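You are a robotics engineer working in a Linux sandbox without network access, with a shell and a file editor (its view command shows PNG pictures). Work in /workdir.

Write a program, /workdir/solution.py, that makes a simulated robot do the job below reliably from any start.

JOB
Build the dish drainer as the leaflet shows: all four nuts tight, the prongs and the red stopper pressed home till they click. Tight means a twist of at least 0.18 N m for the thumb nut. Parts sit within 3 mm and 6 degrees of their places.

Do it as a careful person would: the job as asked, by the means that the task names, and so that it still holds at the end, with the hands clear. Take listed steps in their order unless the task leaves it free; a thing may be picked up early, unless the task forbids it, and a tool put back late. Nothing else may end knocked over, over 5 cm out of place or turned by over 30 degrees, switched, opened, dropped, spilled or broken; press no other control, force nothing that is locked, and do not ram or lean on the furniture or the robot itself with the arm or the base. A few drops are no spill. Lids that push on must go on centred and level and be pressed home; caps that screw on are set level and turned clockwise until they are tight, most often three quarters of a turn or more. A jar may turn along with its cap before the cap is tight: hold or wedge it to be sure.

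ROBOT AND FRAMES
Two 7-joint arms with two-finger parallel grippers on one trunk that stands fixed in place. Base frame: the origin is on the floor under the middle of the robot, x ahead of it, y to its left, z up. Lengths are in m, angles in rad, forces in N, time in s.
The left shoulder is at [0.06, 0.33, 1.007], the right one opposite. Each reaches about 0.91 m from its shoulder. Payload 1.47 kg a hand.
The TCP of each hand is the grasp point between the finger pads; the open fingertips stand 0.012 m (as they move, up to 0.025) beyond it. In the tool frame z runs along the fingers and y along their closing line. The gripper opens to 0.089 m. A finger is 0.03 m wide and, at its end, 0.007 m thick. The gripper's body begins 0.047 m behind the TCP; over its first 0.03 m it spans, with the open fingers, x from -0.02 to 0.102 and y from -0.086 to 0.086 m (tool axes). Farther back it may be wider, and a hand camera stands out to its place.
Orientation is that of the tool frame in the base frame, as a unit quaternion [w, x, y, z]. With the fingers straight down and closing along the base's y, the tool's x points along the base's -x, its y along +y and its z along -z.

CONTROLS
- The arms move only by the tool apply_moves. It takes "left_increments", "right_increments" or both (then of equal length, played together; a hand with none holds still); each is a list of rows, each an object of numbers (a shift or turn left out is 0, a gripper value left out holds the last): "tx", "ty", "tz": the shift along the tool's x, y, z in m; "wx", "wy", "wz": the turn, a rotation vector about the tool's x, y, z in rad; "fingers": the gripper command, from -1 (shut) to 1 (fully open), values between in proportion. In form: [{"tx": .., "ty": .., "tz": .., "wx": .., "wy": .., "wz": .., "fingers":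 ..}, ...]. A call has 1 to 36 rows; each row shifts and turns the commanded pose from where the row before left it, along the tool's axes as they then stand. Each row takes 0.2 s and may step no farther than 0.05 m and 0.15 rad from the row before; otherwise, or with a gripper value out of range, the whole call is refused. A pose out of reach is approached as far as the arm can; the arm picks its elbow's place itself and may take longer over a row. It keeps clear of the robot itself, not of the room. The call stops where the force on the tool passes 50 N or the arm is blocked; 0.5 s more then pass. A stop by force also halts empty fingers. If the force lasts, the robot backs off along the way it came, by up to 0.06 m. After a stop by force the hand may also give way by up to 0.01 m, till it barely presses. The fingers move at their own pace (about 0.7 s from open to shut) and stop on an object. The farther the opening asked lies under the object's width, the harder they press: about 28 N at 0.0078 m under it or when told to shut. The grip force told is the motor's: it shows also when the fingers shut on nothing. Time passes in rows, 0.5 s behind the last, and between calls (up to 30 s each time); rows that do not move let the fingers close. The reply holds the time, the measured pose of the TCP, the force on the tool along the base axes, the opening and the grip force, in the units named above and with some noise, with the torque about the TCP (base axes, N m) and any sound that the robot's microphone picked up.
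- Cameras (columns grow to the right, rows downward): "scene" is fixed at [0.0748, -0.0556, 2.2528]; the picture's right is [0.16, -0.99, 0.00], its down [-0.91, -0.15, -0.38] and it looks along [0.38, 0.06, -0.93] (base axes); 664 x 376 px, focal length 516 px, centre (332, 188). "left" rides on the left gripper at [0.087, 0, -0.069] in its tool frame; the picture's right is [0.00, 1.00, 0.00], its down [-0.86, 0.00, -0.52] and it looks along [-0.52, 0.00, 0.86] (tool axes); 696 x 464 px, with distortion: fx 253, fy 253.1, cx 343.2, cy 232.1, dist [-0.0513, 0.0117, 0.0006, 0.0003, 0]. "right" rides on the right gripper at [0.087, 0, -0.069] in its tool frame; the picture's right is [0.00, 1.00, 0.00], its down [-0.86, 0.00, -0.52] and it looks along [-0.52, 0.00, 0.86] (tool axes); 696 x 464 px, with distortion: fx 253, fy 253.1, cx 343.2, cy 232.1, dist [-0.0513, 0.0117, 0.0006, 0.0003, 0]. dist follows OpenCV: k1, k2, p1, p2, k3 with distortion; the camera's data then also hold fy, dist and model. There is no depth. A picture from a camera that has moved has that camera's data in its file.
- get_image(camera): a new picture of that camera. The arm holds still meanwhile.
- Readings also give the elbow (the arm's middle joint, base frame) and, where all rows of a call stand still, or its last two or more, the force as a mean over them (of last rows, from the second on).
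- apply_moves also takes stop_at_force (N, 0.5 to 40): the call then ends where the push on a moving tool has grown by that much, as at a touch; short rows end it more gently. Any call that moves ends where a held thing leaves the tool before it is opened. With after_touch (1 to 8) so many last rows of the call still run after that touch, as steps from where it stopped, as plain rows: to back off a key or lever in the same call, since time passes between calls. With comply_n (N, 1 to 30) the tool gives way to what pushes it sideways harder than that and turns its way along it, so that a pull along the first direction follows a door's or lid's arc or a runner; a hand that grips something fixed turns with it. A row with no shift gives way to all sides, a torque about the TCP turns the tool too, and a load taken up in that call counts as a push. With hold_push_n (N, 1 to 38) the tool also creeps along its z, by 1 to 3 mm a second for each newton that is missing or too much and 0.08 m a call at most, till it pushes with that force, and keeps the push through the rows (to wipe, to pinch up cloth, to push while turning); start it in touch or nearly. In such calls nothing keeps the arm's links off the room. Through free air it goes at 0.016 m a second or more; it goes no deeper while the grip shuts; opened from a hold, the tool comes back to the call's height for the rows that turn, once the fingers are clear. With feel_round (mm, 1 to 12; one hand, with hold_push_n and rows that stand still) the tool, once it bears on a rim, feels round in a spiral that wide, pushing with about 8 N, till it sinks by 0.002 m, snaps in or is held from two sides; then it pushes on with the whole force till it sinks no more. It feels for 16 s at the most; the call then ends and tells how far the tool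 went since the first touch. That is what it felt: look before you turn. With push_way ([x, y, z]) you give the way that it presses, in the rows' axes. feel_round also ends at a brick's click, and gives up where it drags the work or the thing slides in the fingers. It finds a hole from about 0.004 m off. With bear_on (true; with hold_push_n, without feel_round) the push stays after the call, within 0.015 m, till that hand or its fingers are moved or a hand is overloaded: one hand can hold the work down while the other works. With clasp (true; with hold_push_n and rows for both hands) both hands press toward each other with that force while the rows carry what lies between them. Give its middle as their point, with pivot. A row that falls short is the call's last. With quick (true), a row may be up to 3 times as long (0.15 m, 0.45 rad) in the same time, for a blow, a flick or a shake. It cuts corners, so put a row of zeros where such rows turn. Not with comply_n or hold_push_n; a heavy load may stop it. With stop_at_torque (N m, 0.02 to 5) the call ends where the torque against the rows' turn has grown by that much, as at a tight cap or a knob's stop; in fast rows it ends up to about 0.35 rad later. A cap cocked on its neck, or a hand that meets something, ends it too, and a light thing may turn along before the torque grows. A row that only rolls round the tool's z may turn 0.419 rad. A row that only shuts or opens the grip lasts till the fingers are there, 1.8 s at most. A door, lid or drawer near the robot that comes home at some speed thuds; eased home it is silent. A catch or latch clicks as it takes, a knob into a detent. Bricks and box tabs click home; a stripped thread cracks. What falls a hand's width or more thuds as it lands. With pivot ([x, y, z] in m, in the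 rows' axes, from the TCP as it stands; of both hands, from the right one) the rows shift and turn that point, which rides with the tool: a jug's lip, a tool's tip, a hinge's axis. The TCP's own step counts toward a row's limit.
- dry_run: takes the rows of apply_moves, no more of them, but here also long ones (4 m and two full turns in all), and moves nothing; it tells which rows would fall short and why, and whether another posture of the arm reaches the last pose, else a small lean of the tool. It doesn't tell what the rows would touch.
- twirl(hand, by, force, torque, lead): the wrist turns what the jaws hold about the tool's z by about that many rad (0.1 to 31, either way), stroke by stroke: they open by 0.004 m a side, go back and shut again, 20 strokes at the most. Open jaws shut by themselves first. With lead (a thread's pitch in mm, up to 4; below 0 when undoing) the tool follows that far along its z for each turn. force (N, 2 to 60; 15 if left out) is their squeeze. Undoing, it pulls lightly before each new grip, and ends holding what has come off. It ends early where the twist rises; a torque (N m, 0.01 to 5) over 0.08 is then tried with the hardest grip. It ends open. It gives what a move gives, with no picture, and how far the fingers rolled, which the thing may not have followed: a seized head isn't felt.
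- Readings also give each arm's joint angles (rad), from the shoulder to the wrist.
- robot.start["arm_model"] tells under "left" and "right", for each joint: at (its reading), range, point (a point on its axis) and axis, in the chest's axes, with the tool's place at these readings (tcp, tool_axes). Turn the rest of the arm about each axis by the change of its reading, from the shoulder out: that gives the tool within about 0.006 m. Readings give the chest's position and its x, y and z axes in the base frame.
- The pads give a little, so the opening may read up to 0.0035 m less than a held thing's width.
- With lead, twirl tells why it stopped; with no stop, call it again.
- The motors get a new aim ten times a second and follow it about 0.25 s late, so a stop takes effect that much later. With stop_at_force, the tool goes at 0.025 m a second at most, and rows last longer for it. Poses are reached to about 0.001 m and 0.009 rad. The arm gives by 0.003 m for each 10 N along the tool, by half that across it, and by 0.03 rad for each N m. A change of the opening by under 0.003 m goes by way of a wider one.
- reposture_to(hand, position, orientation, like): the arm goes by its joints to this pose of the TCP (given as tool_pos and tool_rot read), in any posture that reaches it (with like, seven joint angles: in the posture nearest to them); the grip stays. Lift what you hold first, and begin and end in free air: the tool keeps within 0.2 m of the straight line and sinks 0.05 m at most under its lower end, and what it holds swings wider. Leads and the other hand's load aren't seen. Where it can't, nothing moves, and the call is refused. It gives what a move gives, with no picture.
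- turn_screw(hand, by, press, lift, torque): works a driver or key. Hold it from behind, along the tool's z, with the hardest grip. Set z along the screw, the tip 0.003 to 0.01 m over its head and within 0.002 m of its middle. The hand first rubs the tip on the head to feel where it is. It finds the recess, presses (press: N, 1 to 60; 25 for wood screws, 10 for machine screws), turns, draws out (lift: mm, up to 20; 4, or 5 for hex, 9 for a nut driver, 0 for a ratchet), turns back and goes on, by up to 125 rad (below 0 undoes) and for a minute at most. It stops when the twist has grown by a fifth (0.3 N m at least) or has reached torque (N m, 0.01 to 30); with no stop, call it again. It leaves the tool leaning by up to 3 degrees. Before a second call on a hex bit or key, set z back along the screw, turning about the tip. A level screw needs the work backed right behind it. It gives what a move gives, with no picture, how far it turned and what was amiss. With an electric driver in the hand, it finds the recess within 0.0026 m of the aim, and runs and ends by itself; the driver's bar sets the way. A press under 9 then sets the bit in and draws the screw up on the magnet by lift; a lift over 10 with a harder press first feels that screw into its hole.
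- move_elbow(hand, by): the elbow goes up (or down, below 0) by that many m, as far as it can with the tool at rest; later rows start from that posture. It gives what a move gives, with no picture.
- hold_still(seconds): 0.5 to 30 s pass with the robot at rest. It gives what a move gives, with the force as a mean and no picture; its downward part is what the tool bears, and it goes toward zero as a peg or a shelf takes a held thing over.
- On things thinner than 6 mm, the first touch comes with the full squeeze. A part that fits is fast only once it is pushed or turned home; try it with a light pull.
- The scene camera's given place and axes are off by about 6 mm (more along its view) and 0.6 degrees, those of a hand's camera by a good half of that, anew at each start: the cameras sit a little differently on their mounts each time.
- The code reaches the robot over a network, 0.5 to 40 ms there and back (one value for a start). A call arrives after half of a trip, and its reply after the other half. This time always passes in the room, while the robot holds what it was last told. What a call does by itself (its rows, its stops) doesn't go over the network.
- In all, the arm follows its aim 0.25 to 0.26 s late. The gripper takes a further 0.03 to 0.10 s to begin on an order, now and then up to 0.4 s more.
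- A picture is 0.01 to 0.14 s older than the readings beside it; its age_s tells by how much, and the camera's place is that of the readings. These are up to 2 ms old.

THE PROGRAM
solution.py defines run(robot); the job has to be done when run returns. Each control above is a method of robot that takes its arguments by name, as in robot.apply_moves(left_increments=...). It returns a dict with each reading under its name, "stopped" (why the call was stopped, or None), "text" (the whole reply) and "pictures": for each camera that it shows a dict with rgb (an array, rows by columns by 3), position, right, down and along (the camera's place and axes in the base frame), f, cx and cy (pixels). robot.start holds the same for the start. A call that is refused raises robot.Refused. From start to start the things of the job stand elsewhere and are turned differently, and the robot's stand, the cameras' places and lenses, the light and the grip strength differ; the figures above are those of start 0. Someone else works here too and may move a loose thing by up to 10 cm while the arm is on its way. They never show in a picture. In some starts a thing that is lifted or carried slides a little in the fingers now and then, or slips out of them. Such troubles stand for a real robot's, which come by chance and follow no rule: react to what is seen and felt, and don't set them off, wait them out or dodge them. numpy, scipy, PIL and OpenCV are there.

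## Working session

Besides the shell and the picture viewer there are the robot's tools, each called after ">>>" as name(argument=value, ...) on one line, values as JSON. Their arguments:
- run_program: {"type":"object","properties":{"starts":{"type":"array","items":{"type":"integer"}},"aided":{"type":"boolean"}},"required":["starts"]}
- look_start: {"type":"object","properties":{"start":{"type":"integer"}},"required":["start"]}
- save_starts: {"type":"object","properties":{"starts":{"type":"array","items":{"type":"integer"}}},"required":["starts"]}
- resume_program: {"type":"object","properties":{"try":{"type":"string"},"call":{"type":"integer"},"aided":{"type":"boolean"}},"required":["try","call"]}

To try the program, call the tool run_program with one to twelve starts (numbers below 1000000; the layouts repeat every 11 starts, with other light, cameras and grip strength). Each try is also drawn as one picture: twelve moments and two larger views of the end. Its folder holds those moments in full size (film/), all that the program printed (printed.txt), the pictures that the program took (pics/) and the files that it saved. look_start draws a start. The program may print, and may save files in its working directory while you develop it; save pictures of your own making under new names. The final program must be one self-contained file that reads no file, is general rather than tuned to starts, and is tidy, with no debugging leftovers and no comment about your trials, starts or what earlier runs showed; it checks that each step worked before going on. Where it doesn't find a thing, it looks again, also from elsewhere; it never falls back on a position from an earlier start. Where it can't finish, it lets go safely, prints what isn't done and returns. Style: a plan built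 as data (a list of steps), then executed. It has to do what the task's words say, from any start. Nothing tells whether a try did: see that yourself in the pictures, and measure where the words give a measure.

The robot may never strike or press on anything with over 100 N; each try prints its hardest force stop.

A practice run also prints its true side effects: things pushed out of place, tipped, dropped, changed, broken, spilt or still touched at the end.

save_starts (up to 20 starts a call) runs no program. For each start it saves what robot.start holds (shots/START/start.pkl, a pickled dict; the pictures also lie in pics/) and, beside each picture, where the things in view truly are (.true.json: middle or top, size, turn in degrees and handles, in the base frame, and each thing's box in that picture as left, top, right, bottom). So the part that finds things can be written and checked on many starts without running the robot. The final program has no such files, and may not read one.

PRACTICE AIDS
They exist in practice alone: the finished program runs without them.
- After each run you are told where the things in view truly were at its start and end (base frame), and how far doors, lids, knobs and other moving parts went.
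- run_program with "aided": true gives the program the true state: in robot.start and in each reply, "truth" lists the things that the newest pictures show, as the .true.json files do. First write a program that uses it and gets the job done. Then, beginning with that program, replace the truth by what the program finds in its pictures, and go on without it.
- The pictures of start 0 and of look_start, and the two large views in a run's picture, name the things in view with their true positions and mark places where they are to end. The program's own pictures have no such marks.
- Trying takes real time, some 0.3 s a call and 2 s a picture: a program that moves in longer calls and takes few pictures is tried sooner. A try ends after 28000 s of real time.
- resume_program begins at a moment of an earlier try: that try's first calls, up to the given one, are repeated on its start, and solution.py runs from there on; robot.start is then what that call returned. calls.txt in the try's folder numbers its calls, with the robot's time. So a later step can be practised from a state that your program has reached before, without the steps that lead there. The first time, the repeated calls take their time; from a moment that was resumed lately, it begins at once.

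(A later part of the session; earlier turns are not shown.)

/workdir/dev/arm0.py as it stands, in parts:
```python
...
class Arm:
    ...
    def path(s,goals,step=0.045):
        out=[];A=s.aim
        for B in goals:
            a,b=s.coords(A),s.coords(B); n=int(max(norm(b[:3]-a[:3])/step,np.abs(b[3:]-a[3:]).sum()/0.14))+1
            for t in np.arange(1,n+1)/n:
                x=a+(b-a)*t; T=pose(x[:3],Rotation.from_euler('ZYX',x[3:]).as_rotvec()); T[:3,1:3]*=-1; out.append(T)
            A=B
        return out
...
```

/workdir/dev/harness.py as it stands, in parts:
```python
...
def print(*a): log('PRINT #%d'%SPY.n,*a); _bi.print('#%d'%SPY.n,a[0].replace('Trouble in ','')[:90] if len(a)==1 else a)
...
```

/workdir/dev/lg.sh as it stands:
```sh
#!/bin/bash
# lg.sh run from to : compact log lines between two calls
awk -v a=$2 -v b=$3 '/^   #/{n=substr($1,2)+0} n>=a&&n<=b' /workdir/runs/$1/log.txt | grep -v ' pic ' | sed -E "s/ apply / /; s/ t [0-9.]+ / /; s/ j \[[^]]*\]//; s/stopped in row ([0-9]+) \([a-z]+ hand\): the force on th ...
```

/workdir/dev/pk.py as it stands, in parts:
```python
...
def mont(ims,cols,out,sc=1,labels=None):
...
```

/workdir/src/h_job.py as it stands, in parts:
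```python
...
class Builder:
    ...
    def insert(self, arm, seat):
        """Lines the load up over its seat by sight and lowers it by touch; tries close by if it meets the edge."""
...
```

```bash
cd /workdir; dev/lg.sh 017_start157 126 142 170; echo; dev/lg.sh 017_start157 172 182 170; echo; grep -hE "check_load (nut|stopper)" runs/017_*/log.txt | awk '{print $3,$4}' | sort | awk '{a[$1]=a[$1]" "substr($2,3)} END{for(k in a)print k,a[k]}' | cut -c1-900; ls runs/017_start157/*.jpg | head -30 | xargs -n1 basename | tr '\n' ' '
```

```text
 #126 l 6 [525.5 368. 935.3] F [-0.3, 0.2, 0.8] Tz 0.0 w 45.6 0.0 
 #127 l 7 [365.3 311.5 887.1] F [-0.4, -0.1, 0.1] Tz 0.05 w 45.6 0.1 
 #128 l repos 0 [365.2 312. 887.5] F [-0.5, 0.2, -0.9] Tz 0.03 w 45.6 0.0 {'position': [0.3653, 0.3115, 0.8871], 'orientation': [-0.001, 1.0, -0.002, 0.001], 'like': [0.0
 fit relocate nut m0.95 [-0. 0.1 0. 0. 0. -0.2] [366.8 312. 744. ]
 #130 l 10 [366.9 311.5 790.9] F [0.4, -0.5, -0.2] Tz 0.02 w 45.6 0.1 {force': 8} 
 fit relocate nut m0.80 [-0.3 0.1 0. 0. 0. 0.2] [366.5 312.1 744. ]
 #132 l 1 [366.8 312.6 788. ] F [0.6, -0.7, -0.3] Tz -0.02 w 45.6 0.0 
 #133 l 4 [366.7 311.8 772. ] F [-0.6, 1.0, 0.3] Tz -0.03 w 45.6 0.0 {force': 5} 
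 #134 l 1 [366.6 311.9 771.8] F [1.0, -0.2, -0.1] Tz -0.01 w 26.7 22.6 
 #135 l 11 [366.5 311.6 801.3] F [0.3, 0.8, -0.4] Tz 0.01 w 26.7 22.7 {force': 3.5} 
> insert
 #136 l 4 [366.8 312.8 892.4] F [-0.1, -0.2, -0.6] Tz 0.02 w 26.7 23.3 
 #137 l 7 [331.8 63.5 891.3] F [0.1, 0.5, 0.1] Tz 0.03 w 26.7 22.6 
 #138 l repos 0 [332. 63.2 891. ] F [-0.2, -0.2, -0.3] Tz 0.01 w 26.7 23.0 {'position': [0.3318, 0.0635, 0.8913], 'orientation': [-0.003, 0.999, 0.05, 0.0], 'like': [0.77
 fit check_load nut m0.38 [ 0.1 -0. -0.2 -0.1 -0.3 -0. ] [331.9 63.2 863.4]
 inhand nut err(tool) [0. 0.2 0.4] tilt 0 est 0.2
PRINT #139 Trouble in fitting nut 1 of 4: the nut slid in the fingers
> recover
 #140 l 7 [331.6 63.4 911.5] F [-0.3, -0.6, 0.0] Tz -0.03 w 26.7 22.7 {force': 3.5} 
> set_down
 #141 l 7 [366.1 312.2 894.4] F [-0.7, 0.8, -0.1] Tz 0.03 w 26.7 23.3 
 #142 l 9 [367.4 313.2 808.7] F [-0.1, 0.1, 0.3] Tz 0.04 w 26.7 22.7 {force': 8} 

 #172 l 1 [524.8 473.2 783.9] F [-0.3, -0.2, 0.1] Tz 0.01 w 46.3 0.0 
 #173 l 4 [525.7 473.2 768.4] F [0.6, 0.6, -0.4] Tz -0.01 w 46.3 0.1 {force': 5} 
 #174 l 1 [525.3 473.2 767.9] F [-1.1, -0.3, -0.1] Tz -0.01 w 26.6 22.9 
 #175 l 11 [525. 472.8 797.9] F [-0.1, 0.5, 0.1] Tz 0.02 w 26.6 22.8 {force': 3.5} 
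> insert
 #176 l 4 [524.4 472.8 893.2] F [-0.2, -0.8, -0.9] Tz -0.01 w 26.6 23.1 
 #177 l 6 [436.4 287.4 892.5] F [0.2, -0.6, -0.6] Tz 0.01 w 26.6 23.3 
 #178 l 7 [331.1 64.5 892. ] F [-0.8, 0.2, 0.1] Tz -0.02 w 25.0 23.1 
 #179 l repos 0 [330.9 64.4 892. ] F [0.6, -0.1, -0.1] Tz 0.0 w 25.0 23.1 {'position': [0.3311, 0.0645, 0.892], 'orientation': [0.001, 0.999, 0.05, -0.002], 'like': [0.77
 fit check_load nut m0.38 [ 0.2 -0. 0. -0. -0.1 -0. ] [330.7 64.3 864.1]
 inhand nut err(tool) [ 0.2 0.4 -0.9] tilt 0 est 0.3
PRINT #180 Trouble in fitting nut 1 of 4: the nut slid in the fingers
> recover
 #181 l 7 [330.8 64.7 912.2] F [-0.3, 0.3, -0.4] Tz 0.01 w 25.0 23.1 {force': 3.5} 
> set_down
 #182 l 6 [419.7 249.8 903.6] F [-0.5, 0.5, 0.0] Tz -0.01 w 25.0 22.9 

nut  .13 .34 .35 .37 .38 .38 .38 .39 .47 .57 .63 .63 .66 .68 .71 .72 .75 .76 .77 .77 .78 .78 .78 .79 .79 .80 .80 .80 .80 .81 .81 .82 .82 .82 .82 .82 .82 .83 .83 .83 .83 .83 .84 .84 .84 .84 .84 .84 .84 .84 .84 .84 .85 .85 .85 .85 .85 .86 .86 .86 .86 .86 .86 .86 .86 .87 .87 .87 .87 .87 .87 .87 .87 .87 .87 .87 .87 .87 .88 .88 .88 .88 .88 .88 .88 .88 .88 .88 .88 .88 .88 .88 .89 .89 .89 .89 .89 .89 .90 .90 .91 .93 .94 .94 .96
stopper  .61 .62 .65 .65 .65 .66 .66 .67 .67 .69 .70 .70 .70 .70 .70 .72 .73 .75 .75 .76 .76 .76 .77 .77 .77 .77 .78 .79 .79 .79 .79 .80 .81 .81 .81 .81 .81 .82 .82 .90 .95 .99
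d0139_nut.jpg d0180_nut.jpg d0222_nut.jpg d0264_nut.jpg d0324_nut.jpg d0366_nut.jpg d0399_nut.jpg d0442_nut.jpg 
```

```bash
cd /workdir; cat > tmp/v.py <<'EOF'
import cv2,sys,numpy as np
sys.path.insert(0,'dev'); from pk import mont
fs=['017_start157/d0139_nut','017_start157/d0222_nut','017_start155/d0349_nut','017_start155/d0476_nut','017_start161/d0132_nut','017_start164/d0712_nut','017_start161/d0465_nut','017_start164/d0459_nut','017_start164/d0272_nut','017_start154/d0405_nut','017_start162/d0414_nut','017_start165/d0318_nut']
ims=[]
for f in fs:
    m=cv2.imread('runs/'+f+'.jpg')
    if m is None: print('no',f); continue
    m=m[...,::-1]; k=np.argwhere(((m[...,1]>200)&(m[...,0]<110))|((m[...,0]>170)&(m[...,2]>170)&(m[...,1]<100))); c=np.median(k,0) if len(k) else (464,696)
    m=cv2.getRectSubPix(m.copy(),(380,320),(float(c[1]),float(c[0]))); cv2.putText(m,f[9:],(5,20),0,0.6,(255,255,0),2); ims.append(m)
mont(ims,4,'tmp/m.png',1)
EOF
python tmp/v.py
```

```text
no 017_start155/d0349_nut
no 017_start161/d0132_nut[ WARN:0@0.090] global loadsave.cpp:275 findDecoder imread_('runs/017_start155/d0349_nut.jpg'): can't open/read file: check file path/integrity
[ WARN:0@0.119] global loadsave.cpp:275 findDecoder imread_('runs/017_start161/d0132_nut.jpg'): can't open/read file: check file path/integrity
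```

View /workdir/tmp/m.png

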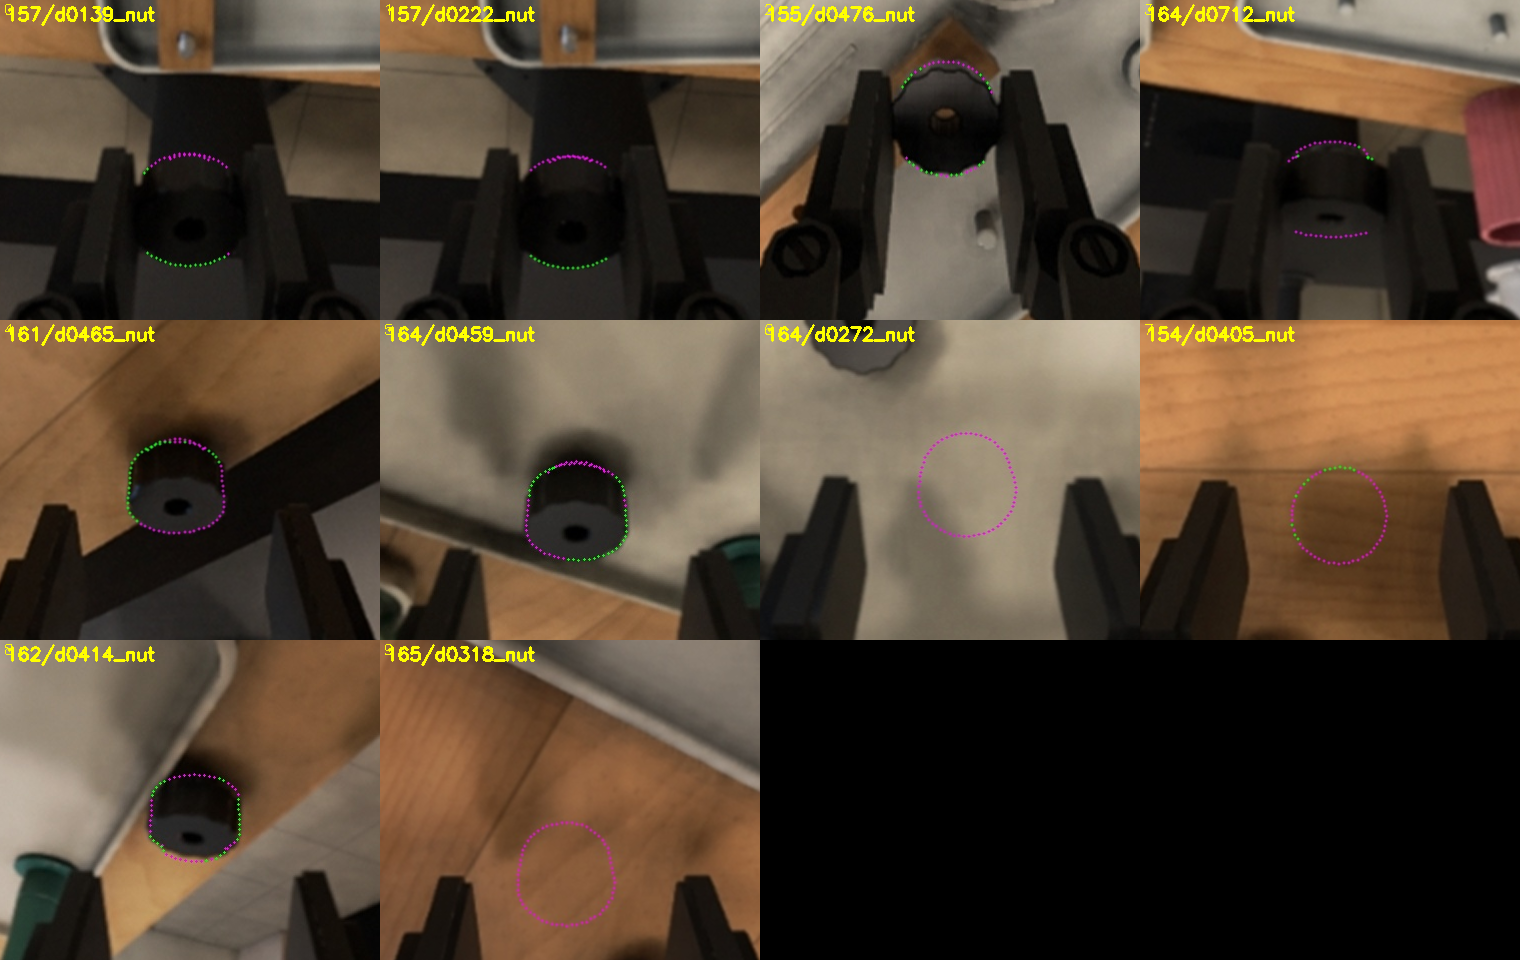

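```bash
cd /workdir; dev/lg.sh 017_start155 340 349 150 | tail -12; echo; dev/lg.sh 017_start161 124 132 150| tail -11; echo; dev/lg.sh 017_start155 463 495 170; grep -E "spot|SEEN" runs/017_start155/log.txt | tail -5 | cut -c1-200
```

```text
 #342 l 1 [521.6 284.3 786.2] F [-0.2, 0.0, -0.7] Tz 0.03 w 45.7 0.1 
 #343 l 4 [523. 283.8 773.3] F [-0.9, -0.6, 0.8] Tz 0.01 w 45.7 0.0 {force': 5} 
 #344 l 1 [522.8 284. 773. ] F [0.3, 0.3, 0.4] Tz 0.0 w 25.4 27.9 
 #345 l 11 [522.6 283.6 802.2] F [-0.6, 0.0, -0.1] Tz -0.03 w 25.4 27.6 {force': 3.5} 
> insert
 #346 l 3 [522.7 284.8 893.2] F [0.0, 0.0, 0.2] Tz 0.04 w 25.4 27.9 
 #347 l 3 [540.2 225.4 892.7] F [0.1, 0.7, -0.6] Tz 0.02 w 25.4 28.4 
 #348 l 7 [594.9 51.6 892.4] F [-0.6, -1.2, 0.7] Tz -0.01 w 25.4 28.2 
 fit check_load nut m0.84 [-1.1 -0.2 -1.8 0.1 -2.8 0. ] [594.2 53.1 865.2]
 inhand nut err(tool) [ 0. 0.2 -0.8] tilt 2 est 0.2
PRINT #349 Trouble in fitting nut 3 of 4: the nut slid in the fingers
> recover

 #127 l 4 [363.3 413.5 772.1] F [-0.5, 0.1, 0.6] Tz 0.01 w 46.5 0.1 {force': 5} 
 #128 l 1 [363.1 413.5 772. ] F [-0.2, 0.1, -0.2] Tz 0.02 w 25.4 28.4 
 #129 l 11 [363.2 413.4 802.3] F [0.0, 0.4, -0.3] Tz 0.01 w 25.4 28.0 {force': 3.5} 
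> insert
 #130 l 3 [362.4 412.8 893.3] F [0.2, 0.4, 0.2] Tz -0.02 w 25.4 28.0 
 #131 l 7 [525.3 212.9 894.5] F [0.3, 0.1, -0.5] Tz -0.01 w 25.4 27.6 
 fit check_load nut m0.88 [-2.5 -0. -1.3 -0. -0.4 0. ] [523.2 213.4 867.8]
 SLIDE nut [-2.5 -0. -1.3 -0. -0.4 0. ]
 inhand nut err(tool) [ 0.9 0.2 -1.2] tilt 3 est 0.4
PRINT #132 Trouble in fitting nut 1 of 4: the nut slid in the fingers
> recover

 fit relocate nut m0.87 [-0.1 -0.8 0. 0. 0. 0.8] [833.8 335.2 740. ]
 #464 l 11 [821.4 337.2 793.4] F [0.1, 0.5, 1.5] Tz -0.01 w 46.3 0.1 {force': 8} 
 fit relocate nut m0.64 [-0.2 0.1 0. 0. 0. -0.4] [833.6 335.3 740. ]
 #466 l 1 [822.7 335.5 787.9] F [-0.3, -0.3, -1.2] Tz -0.03 w 46.3 0.1 
 #467 l 5 [823. 334.6 772. ] F [0.3, -0.3, 0.0] Tz 0.02 w 46.3 0.0 {force': 5} 
 #468 l 1 [823. 334.4 771.9] F [-0.1, -0.1, -0.1] Tz 0.0 w 27.0 28.0 
 #469 l 11 [822.3 334. 801.6] F [0.5, 0.1, 0.1] Tz 0.02 w 27.0 27.6 {force': 3.5} 
> insert
 #470 l 4 [822.1 335.4 898.5] F [0.1, 0.9, 1.0] Tz 0.01 w 27.0 27.9 
 #471 l 2 [803.5 298.3 898.1] F [-0.6, 1.3, 0.6] Tz 0.01 w 27.0 28.2 
 #472 l 7 [699.3 67.7 896.8] F [0.4, 0.5, -0.7] Tz -0.02 w 27.0 28.4 
 #473 l 7 [ 591.1 -162.1 897. ] F [-0.2, -0.5, 1.2] Tz 0.02 w 27.0 27.1 
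 fit check_load nut m0.57 [ 0.5 0.1 -0. -0.1 0.6 0. ] [ 599. -169.8 865.4]
 SLIDE nut [ 2. 0. -0.4 0.2 56.2 0. ]
 inhand nut err(tool) [-1.1 0.2 1. ] tilt 1 est 3.3
 fit check_base base m0.97 [-1.5 -0.9 0. 0. 0. -1.4] [624.6 -95.1 740. ]
 #475 l 7 [ 591.5 -162.1 830.8] F [0.0, 0.0, 0.5] Tz -0.01 w 27.0 28.1 {force': 8} 
 fit check_load nut m0.47 [-0.9 -0.2 0.6 0.1 -1.4 -0. ] [ 598.7 -168.8 798.6]
 SLIDE nut [ -3.7 -0.2 5. 2. 202.4 0.1]
 inhand nut err(tool) [ 3.7 0.6 -3.5] tilt 3 est 11.7
PRINT #476 Trouble in fitting nut 4 of 4: the nut slid in the fingers
> recover
 #477 l 7 [ 591.6 -162.5 851.6] F [-0.3, 0.3, 1.3] Tz 0.0 w 27.0 28.2 {force': 3.5} 
> set_down
 #478 l 3 [ 592.7 -163.1 905.5] F [0.5, -1.3, 0.1] Tz 0.02 w 27.0 28.2 
 #479 l 2 [ 612.1 -123.1 906.5] F [0.3, 0.3, 0.7] Tz 0.04 w 27.0 28.0 
 #480 l 7 [721. 104. 905.2] F [0.2, 0.1, 0.0] Tz 0.02 w 27.0 27.9 
 #481 l 7 [819.6 316.2 904.9] F [-0.5, -0.1, -1.0] Tz -0.03 w 27.0 27.8 {'left hand out of reach, approached as far as the arm can': 'row 6 (row 6: the arm is stretched; 
 #482 l 2 [819.6 317.5 904.7] F [0.0, 0.4, -0.2] Tz -0.02 w 27.0 28.3 {'left hand out of reach, approached as far as the arm can': 'row 1 (row 1: the arm is stretched; sh
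 #483 l 2 [820.3 319.5 904.2] F [0.4, 0.8, -0.6] Tz -0.03 w 27.0 28.1 {'left hand out of reach, approached as far as the arm can': 'row 1 (row 1: the arm is stretched; sh
 #484 l 2 [820.4 321. 904.2] F [-0.6, -0.1, 0.0] Tz 0.02 w 27.0 28.4 {'left hand out of reach, approached as far as the arm can': 'row 1 (row 1: the arm is stretched; sho
PRINT #484 Trouble in fitting nut 4 of 4: the left arm fell short: out of reach
> recover
 #485 l 26 [820.2 320.6 778.4] F [-0.3, 0.0, -0.9] Tz 0.01 w 27.0 28.0 {force': 4} 
 #486 l 1 [820.1 320.5 777.9] F [-0.2, -0.6, -0.9] Tz 0.02 w 35.9 0.1 
 #487 l 4 [821.2 322.2 893.2] F [0.2, -0.3, -0.2] Tz 0.01 w 35.9 0.1 
> look_around
 #488 l 7 [777.1 332.3 925.8] F [0.0, -0.2, -0.6] Tz 0.0 w 89.0 0.1 
 #489 l 7 [734.3 345.7 959.6] F [-0.1, 0.0, -0.5] Tz 0.0 w 89.0 0.0 
 #491 l 6 [729.1 359.5 949. ] F [0.3, 0.3, 0.6] Tz 0.0 w 89.0 0.0 
 #492 l 7 [719.3 375.8 935.1] F [-0.5, 0.1, -0.7] Tz 0.02 w 89.0 0.1 
 #494 l 5 [747.3 345.2 946.3] F [0.0, 0.5, 0.7] Tz 0.03 w 89.0 0.0 
 #495 l 7 [785.1 300.1 962.9] F [-0.3, -1.0, 0.2] Tz -0.01 w 89.0 0.0 
  SEEN [('hoop', [0.72, -0.316, 0.791], 5), ('hoop', [0.72, -0.468, 0.791], 5), ('hoop', [0.72, -0.506, 0.791], 5)]
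  spot nut [520.8 284.4 744. ] T0 s0.69 m0.77
  spot nut [822.  321.1 758.7] T176 s0.84 m0.69
  SEEN [('hoop', [0.72, -0.316, 0.791], 5), ('hoop', [0.72, -0.468, 0.791], 5), ('hoop', [0.72, -0.506, 0.791], 5)]
  spot nut [822.2 321.7 759.4] T174 s0.85 m0.76
```

```bash
cd /workdir; dev/lg.sh 017_start158 772 802 170; grep -E "spot stopper|pick_up \('stopper" runs/017_start158/log.txt runs/017_start163/log.txt runs/017_start159/log.txt runs/017_start160/log.txt | cut -c14-17,26-200; ls runs/017_start158/*stop*.jpg runs/017_start163/*stop*.jpg | cut -c15-  | tr '\n' ' '
```

```text
 #772 r 7 [ 639.7 -483.6 977.9] F [-0.5, -1.1, 0.7] Tz 0.01 w 88.6 0.0 
 spot stopper [ 644.6 -463.9 741.4] T3 s0.91 m0.85
> pick_up ('stopper', 'right', array([ 644.6, -463.9, 741.4]), 'cost 0.8 lean 0.00')
 #774 r 5 [ 642. -482.1 960.7] F [0.8, 0.6, 0.0] Tz -0.01 w 44.4 0.0 
 #775 r 7 [ 641.7 -479.8 937.9] F [-0.3, 0.0, 0.4] Tz -0.01 w 44.4 0.0 
 #776 r 7 [ 644.5 -475.7 914. ] F [0.0, 0.1, 0.5] Tz -0.02 w 44.4 0.0 
 #777 r 7 [ 646.4 -474.1 890.6] F [0.2, 0.4, -0.1] Tz -0.02 w 44.4 0.1 
 fit relocate stopper m0.91 [ 0.3 0.4 0. 0. -0. 0.1] [ 644.9 -463.5 741.4]
 #779 r 10 [ 646.8 -472.8 791.4] F [0.0, -0.6, -1.2] Tz 0.0 w 44.4 0.2 {force': 8} 
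 fit relocate stopper m0.80 [ 0.2 -0.3 0. 0. 0. 0.8] [ 645.2 -463.8 741.4]
 #781 r 1 [ 645.6 -473.3 786.8] F [-1.0, 0.5, 0.3] Tz 0.01 w 44.4 0.1 
 #782 r 4 [ 646.5 -472.8 772.2] F [-0.6, 0.7, -0.3] Tz 0.01 w 44.4 0.1 {force': 5} 
 #783 r 1 [ 646.3 -473.3 772.1] F [0.3, 0.6, -0.9] Tz 0.03 w 24.0 27.9 
 #784 r 11 [ 645.2 -472.8 802.4] F [0.3, 0.0, -0.5] Tz 0.0 w 24.0 28.0 {force': 3.5} 
> insert
 #785 r 4 [ 647.1 -475.1 900.2] F [0.3, 0.5, -0.6] Tz -0.02 w 23.5 28.2 
 #786 r 7 [ 594. -288.3 897.3] F [0.3, -0.1, 0.1] Tz 0.03 w 23.5 27.8 
 #787 r 7 [ 542.9 -102.1 896. ] F [0.2, 0.8, 0.1] Tz -0.05 w 23.5 27.8 
 fit check_load stopper m0.67 [-0.3 -0.4 -0.2 0.1 -0.2 0.1] [ 535. -101.5 865. ]
 fit check_base base m0.96 [-0.4 0.4 0. 0. 0. -0.1] [624.7 22.6 740. ]
 #789 r 10 [ 542.8 -101.5 797.8] F [-0.1, -0.1, -0.5] Tz -0.01 w 23.5 27.1 {force': 8} 
 fit check_load stopper m0.73 [-0.3 -0.3 0.8 0.1 3.2 0. ] [ 534.5 -100.7 766. ]
 fit check_base base m0.85 [0.3 0.4 0. 0. 0. 0.6] [624.9 23. 740. ]
 #791 r 1 [ 544.9 -103.4 796.4] F [-0.2, 0.3, -0.6] Tz -0.01 w 23.5 27.7 
 #792 r 1 [ 544.8 -102.9 792.9] F [0.1, -0.1, 0.4] Tz -0.01 w 23.5 27.8 
 #793 r 1 [ 545.1 -103.3 791.5] F [-0.4, 0.2, -0.2] Tz 0.03 w 23.5 28.0 
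 #794 r 9 [ 545.2 -103.2 787. ] F [-1.1, 0.5, 0.2] Tz 0.03 w 23.5 27.8 {force': 4} STOP r5 
 #795 r 4 [ 544.9 -104.2 798.1] F [-0.9, -0.9, 0.3] Tz -0.02 w 23.5 28.0 {force': 3.5} 
 fit check_load stopper m0.70 [ 0. 0.2 0.1 -0.1 0.9 -0. ] [ 536.5 -103.4 766.3]
 SLIDE stopper [ 2.6 0. -1.9 0.5 73.1 -0. ]
PRINT #796 Trouble in fitting stopper 1 of 1: the stopper slid in the fingers
> recover
 #797 r 7 [ 544.2 -103.9 818.7] F [0.2, -0.9, 0.3] Tz 0.01 w 23.5 28.3 {force': 3.5} 
> set_down
 #798 r 3 [ 545.8 -103.8 898. ] F [0.0, 0.1, -0.5] Tz -0.02 w 23.5 27.9 
 #799 r 7 [ 595.5 -291.5 896. ] F [-0.1, 0.5, 0.6] Tz 0.0 w 23.5 27.8 
 #800 r 7 [ 645.4 -476.5 896.1] F [-0.1, -0.1, 0.1] Tz 0.01 w 23.5 28.4 
 #801 r 9 [ 646.9 -475.3 806.4] F [0.3, 0.2, 0.8] Tz 0.0 w 23.5 28.2 {force': 8} 
 #802 r 1 [ 644.9 -473.4 799.1] F [-0.5, 0.1, 0.7] Tz -0.02 w 23.5 27.9 
t158:  spot stopper [ 645.5 -473.   745.1] T50 s0.90 m0.87
t158:  spot stopper [ 644.6 -463.9  741.4] T3 s0.91 m0.85
t158:> pick_up ('stopper', 'right', array([ 644.6, -463.9,  741.4]), 'cost 0.8 lean 0.00')
t158:  spot stopper [ 642.3 -460.7  741.4] T2 s0.92 m0.79
t158:> pick_up ('stopper', 'right', array([ 642.3, -460.7,  741.4]), 'cost 1.1 lean 0.00')
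t158:  spot stopper [ 519.5 -128.8  769.2] T178 s0.83 m0.70
t158:  spot stopper [ 519.9 -127.5  748.5] T9 s0.81 m0.69
t158:> pick_up ('stopper', 'right', array([ 519.9, -127.5,  748.5]), 'cost 3.7 lean 0.00')
t158:  spot stopper [ 517.8 -127.4  764.8] T176 s0.81 m0.68
t158:  spot stopper [ 517.9 -127.8  765. ] T175 s0.81 m0.64
t158:> pick_up ('stopper', 'left', array([ 517.9, -127.8,  765. ]), 'cost 8.7 lean 0.52')
t158:  spot stopper [ 520.3 -128.3  764.9] T176 s0.81 m0.60
t163:  spot stopper [ 694.1 -450.9  745.5] T50 s0.90 m0.89
t163:  spot stopper [ 687.  -450.3  761.8] T177 s0.92 m0.91
t163:> pick_up ('stopper', 'right', array([ 687. , -450.3,  761.8]), 'cost 1.9 lean -0.89')
t163:  spot stopper [ 492.8 -451.5  752. ] T88 s0.83 m0.85
t163:> pick_up ('stopper', 'right', array([ 492.8, -451.5,  752. ]), 'cost 0.6 lean -1.12')
t163:  spot stopper [ 611.9 -310.3  756. ] T90 s0.84 m0.84
t163:> pick_up ('stopper', 'right', array([ 611.9, -310.3,  756. ]), 'cost 1.8 lean 1.12')
t163:  spot stopper [ 593.5 -365.2  760.8] T176 s0.89 m0.86
t163:  spot stopper [ 592.9 -365.7  740.6] T4 s0.89 m0.91
t163:> pick_up ('stopper', 'right', array([ 592.9, -365.7,  740.6]), 'cost 0.6 lean 0.00')
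t163:  spot stopper [ 592.7 -363.5  740.6] T1 s0.88 m0.90
t163:> pick_up ('stopper', 'right', array([ 592.7, -363.5,  740.6]), 'cost 0.5 lean 0.00')
t163:  spot stopper [ 591.9 -365.2  740.5] T3 s0.88 m0.92
t163:> pick_up ('stopper', 'right', array([ 591.9, -365.2,  740.5]), 'cost 0.5 lean 0.00')
t163:  spot stopper [ 592.4 -365.8  740.6] T3 s0.88 m0.91
t163:> pick_up ('stopper', 'right', array([ 592.4, -365.8,  740.6]), 'cost 0.5 lean 0.00')
t159:  spot stopper [ 720.1 -295.   744. ] T49 s0.92 m0.77
t159:  spot stopper [ 712.7 -293.3  742.3] T2 s0.93 m0.76
t159:> pick_up ('stopper', 'right', array([ 712.7, -293.3,  742.3]), 'cost 2.7 lean -0.15')
t160:  spot stopper [ 760.3 -478.6  745.4] T51 s0.78 m0.85
t160:  spot stopper [ 760.2 -477.9  744.8] T47 s0.87 m0.85
t160:> pick_up ('stopper', 'right', array([ 760.2, -477.9,  744.8]), 'cost 1.8 lean 1.00')
t160:  spot stopper [ 670.2 -302.6  745.4] T1 s0.90 m0.89
t160:> pick_up ('stopper', 'right', array([ 670.2, -302.6,  745.4]), 'cost 0.0 lean 0.00')
158/d0788_stop.jpg 158/d0796_stop.jpg 158/d1032_stop.jpg 158/d1201_stop.jpg 163/d1362_stop.jpg 163/d1398_stop.jpg 163/d1404_stop.jpg 163/d1555_stop.jpg 163/d1557_stop.jpg 163/d1671_stop.jpg 163/d1677_stop.jpg 163/d1788_stop.jpg 163/d1796_stop.jpg 163/d1802_stop.jpg 163/d1808_stop.jpg 
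```

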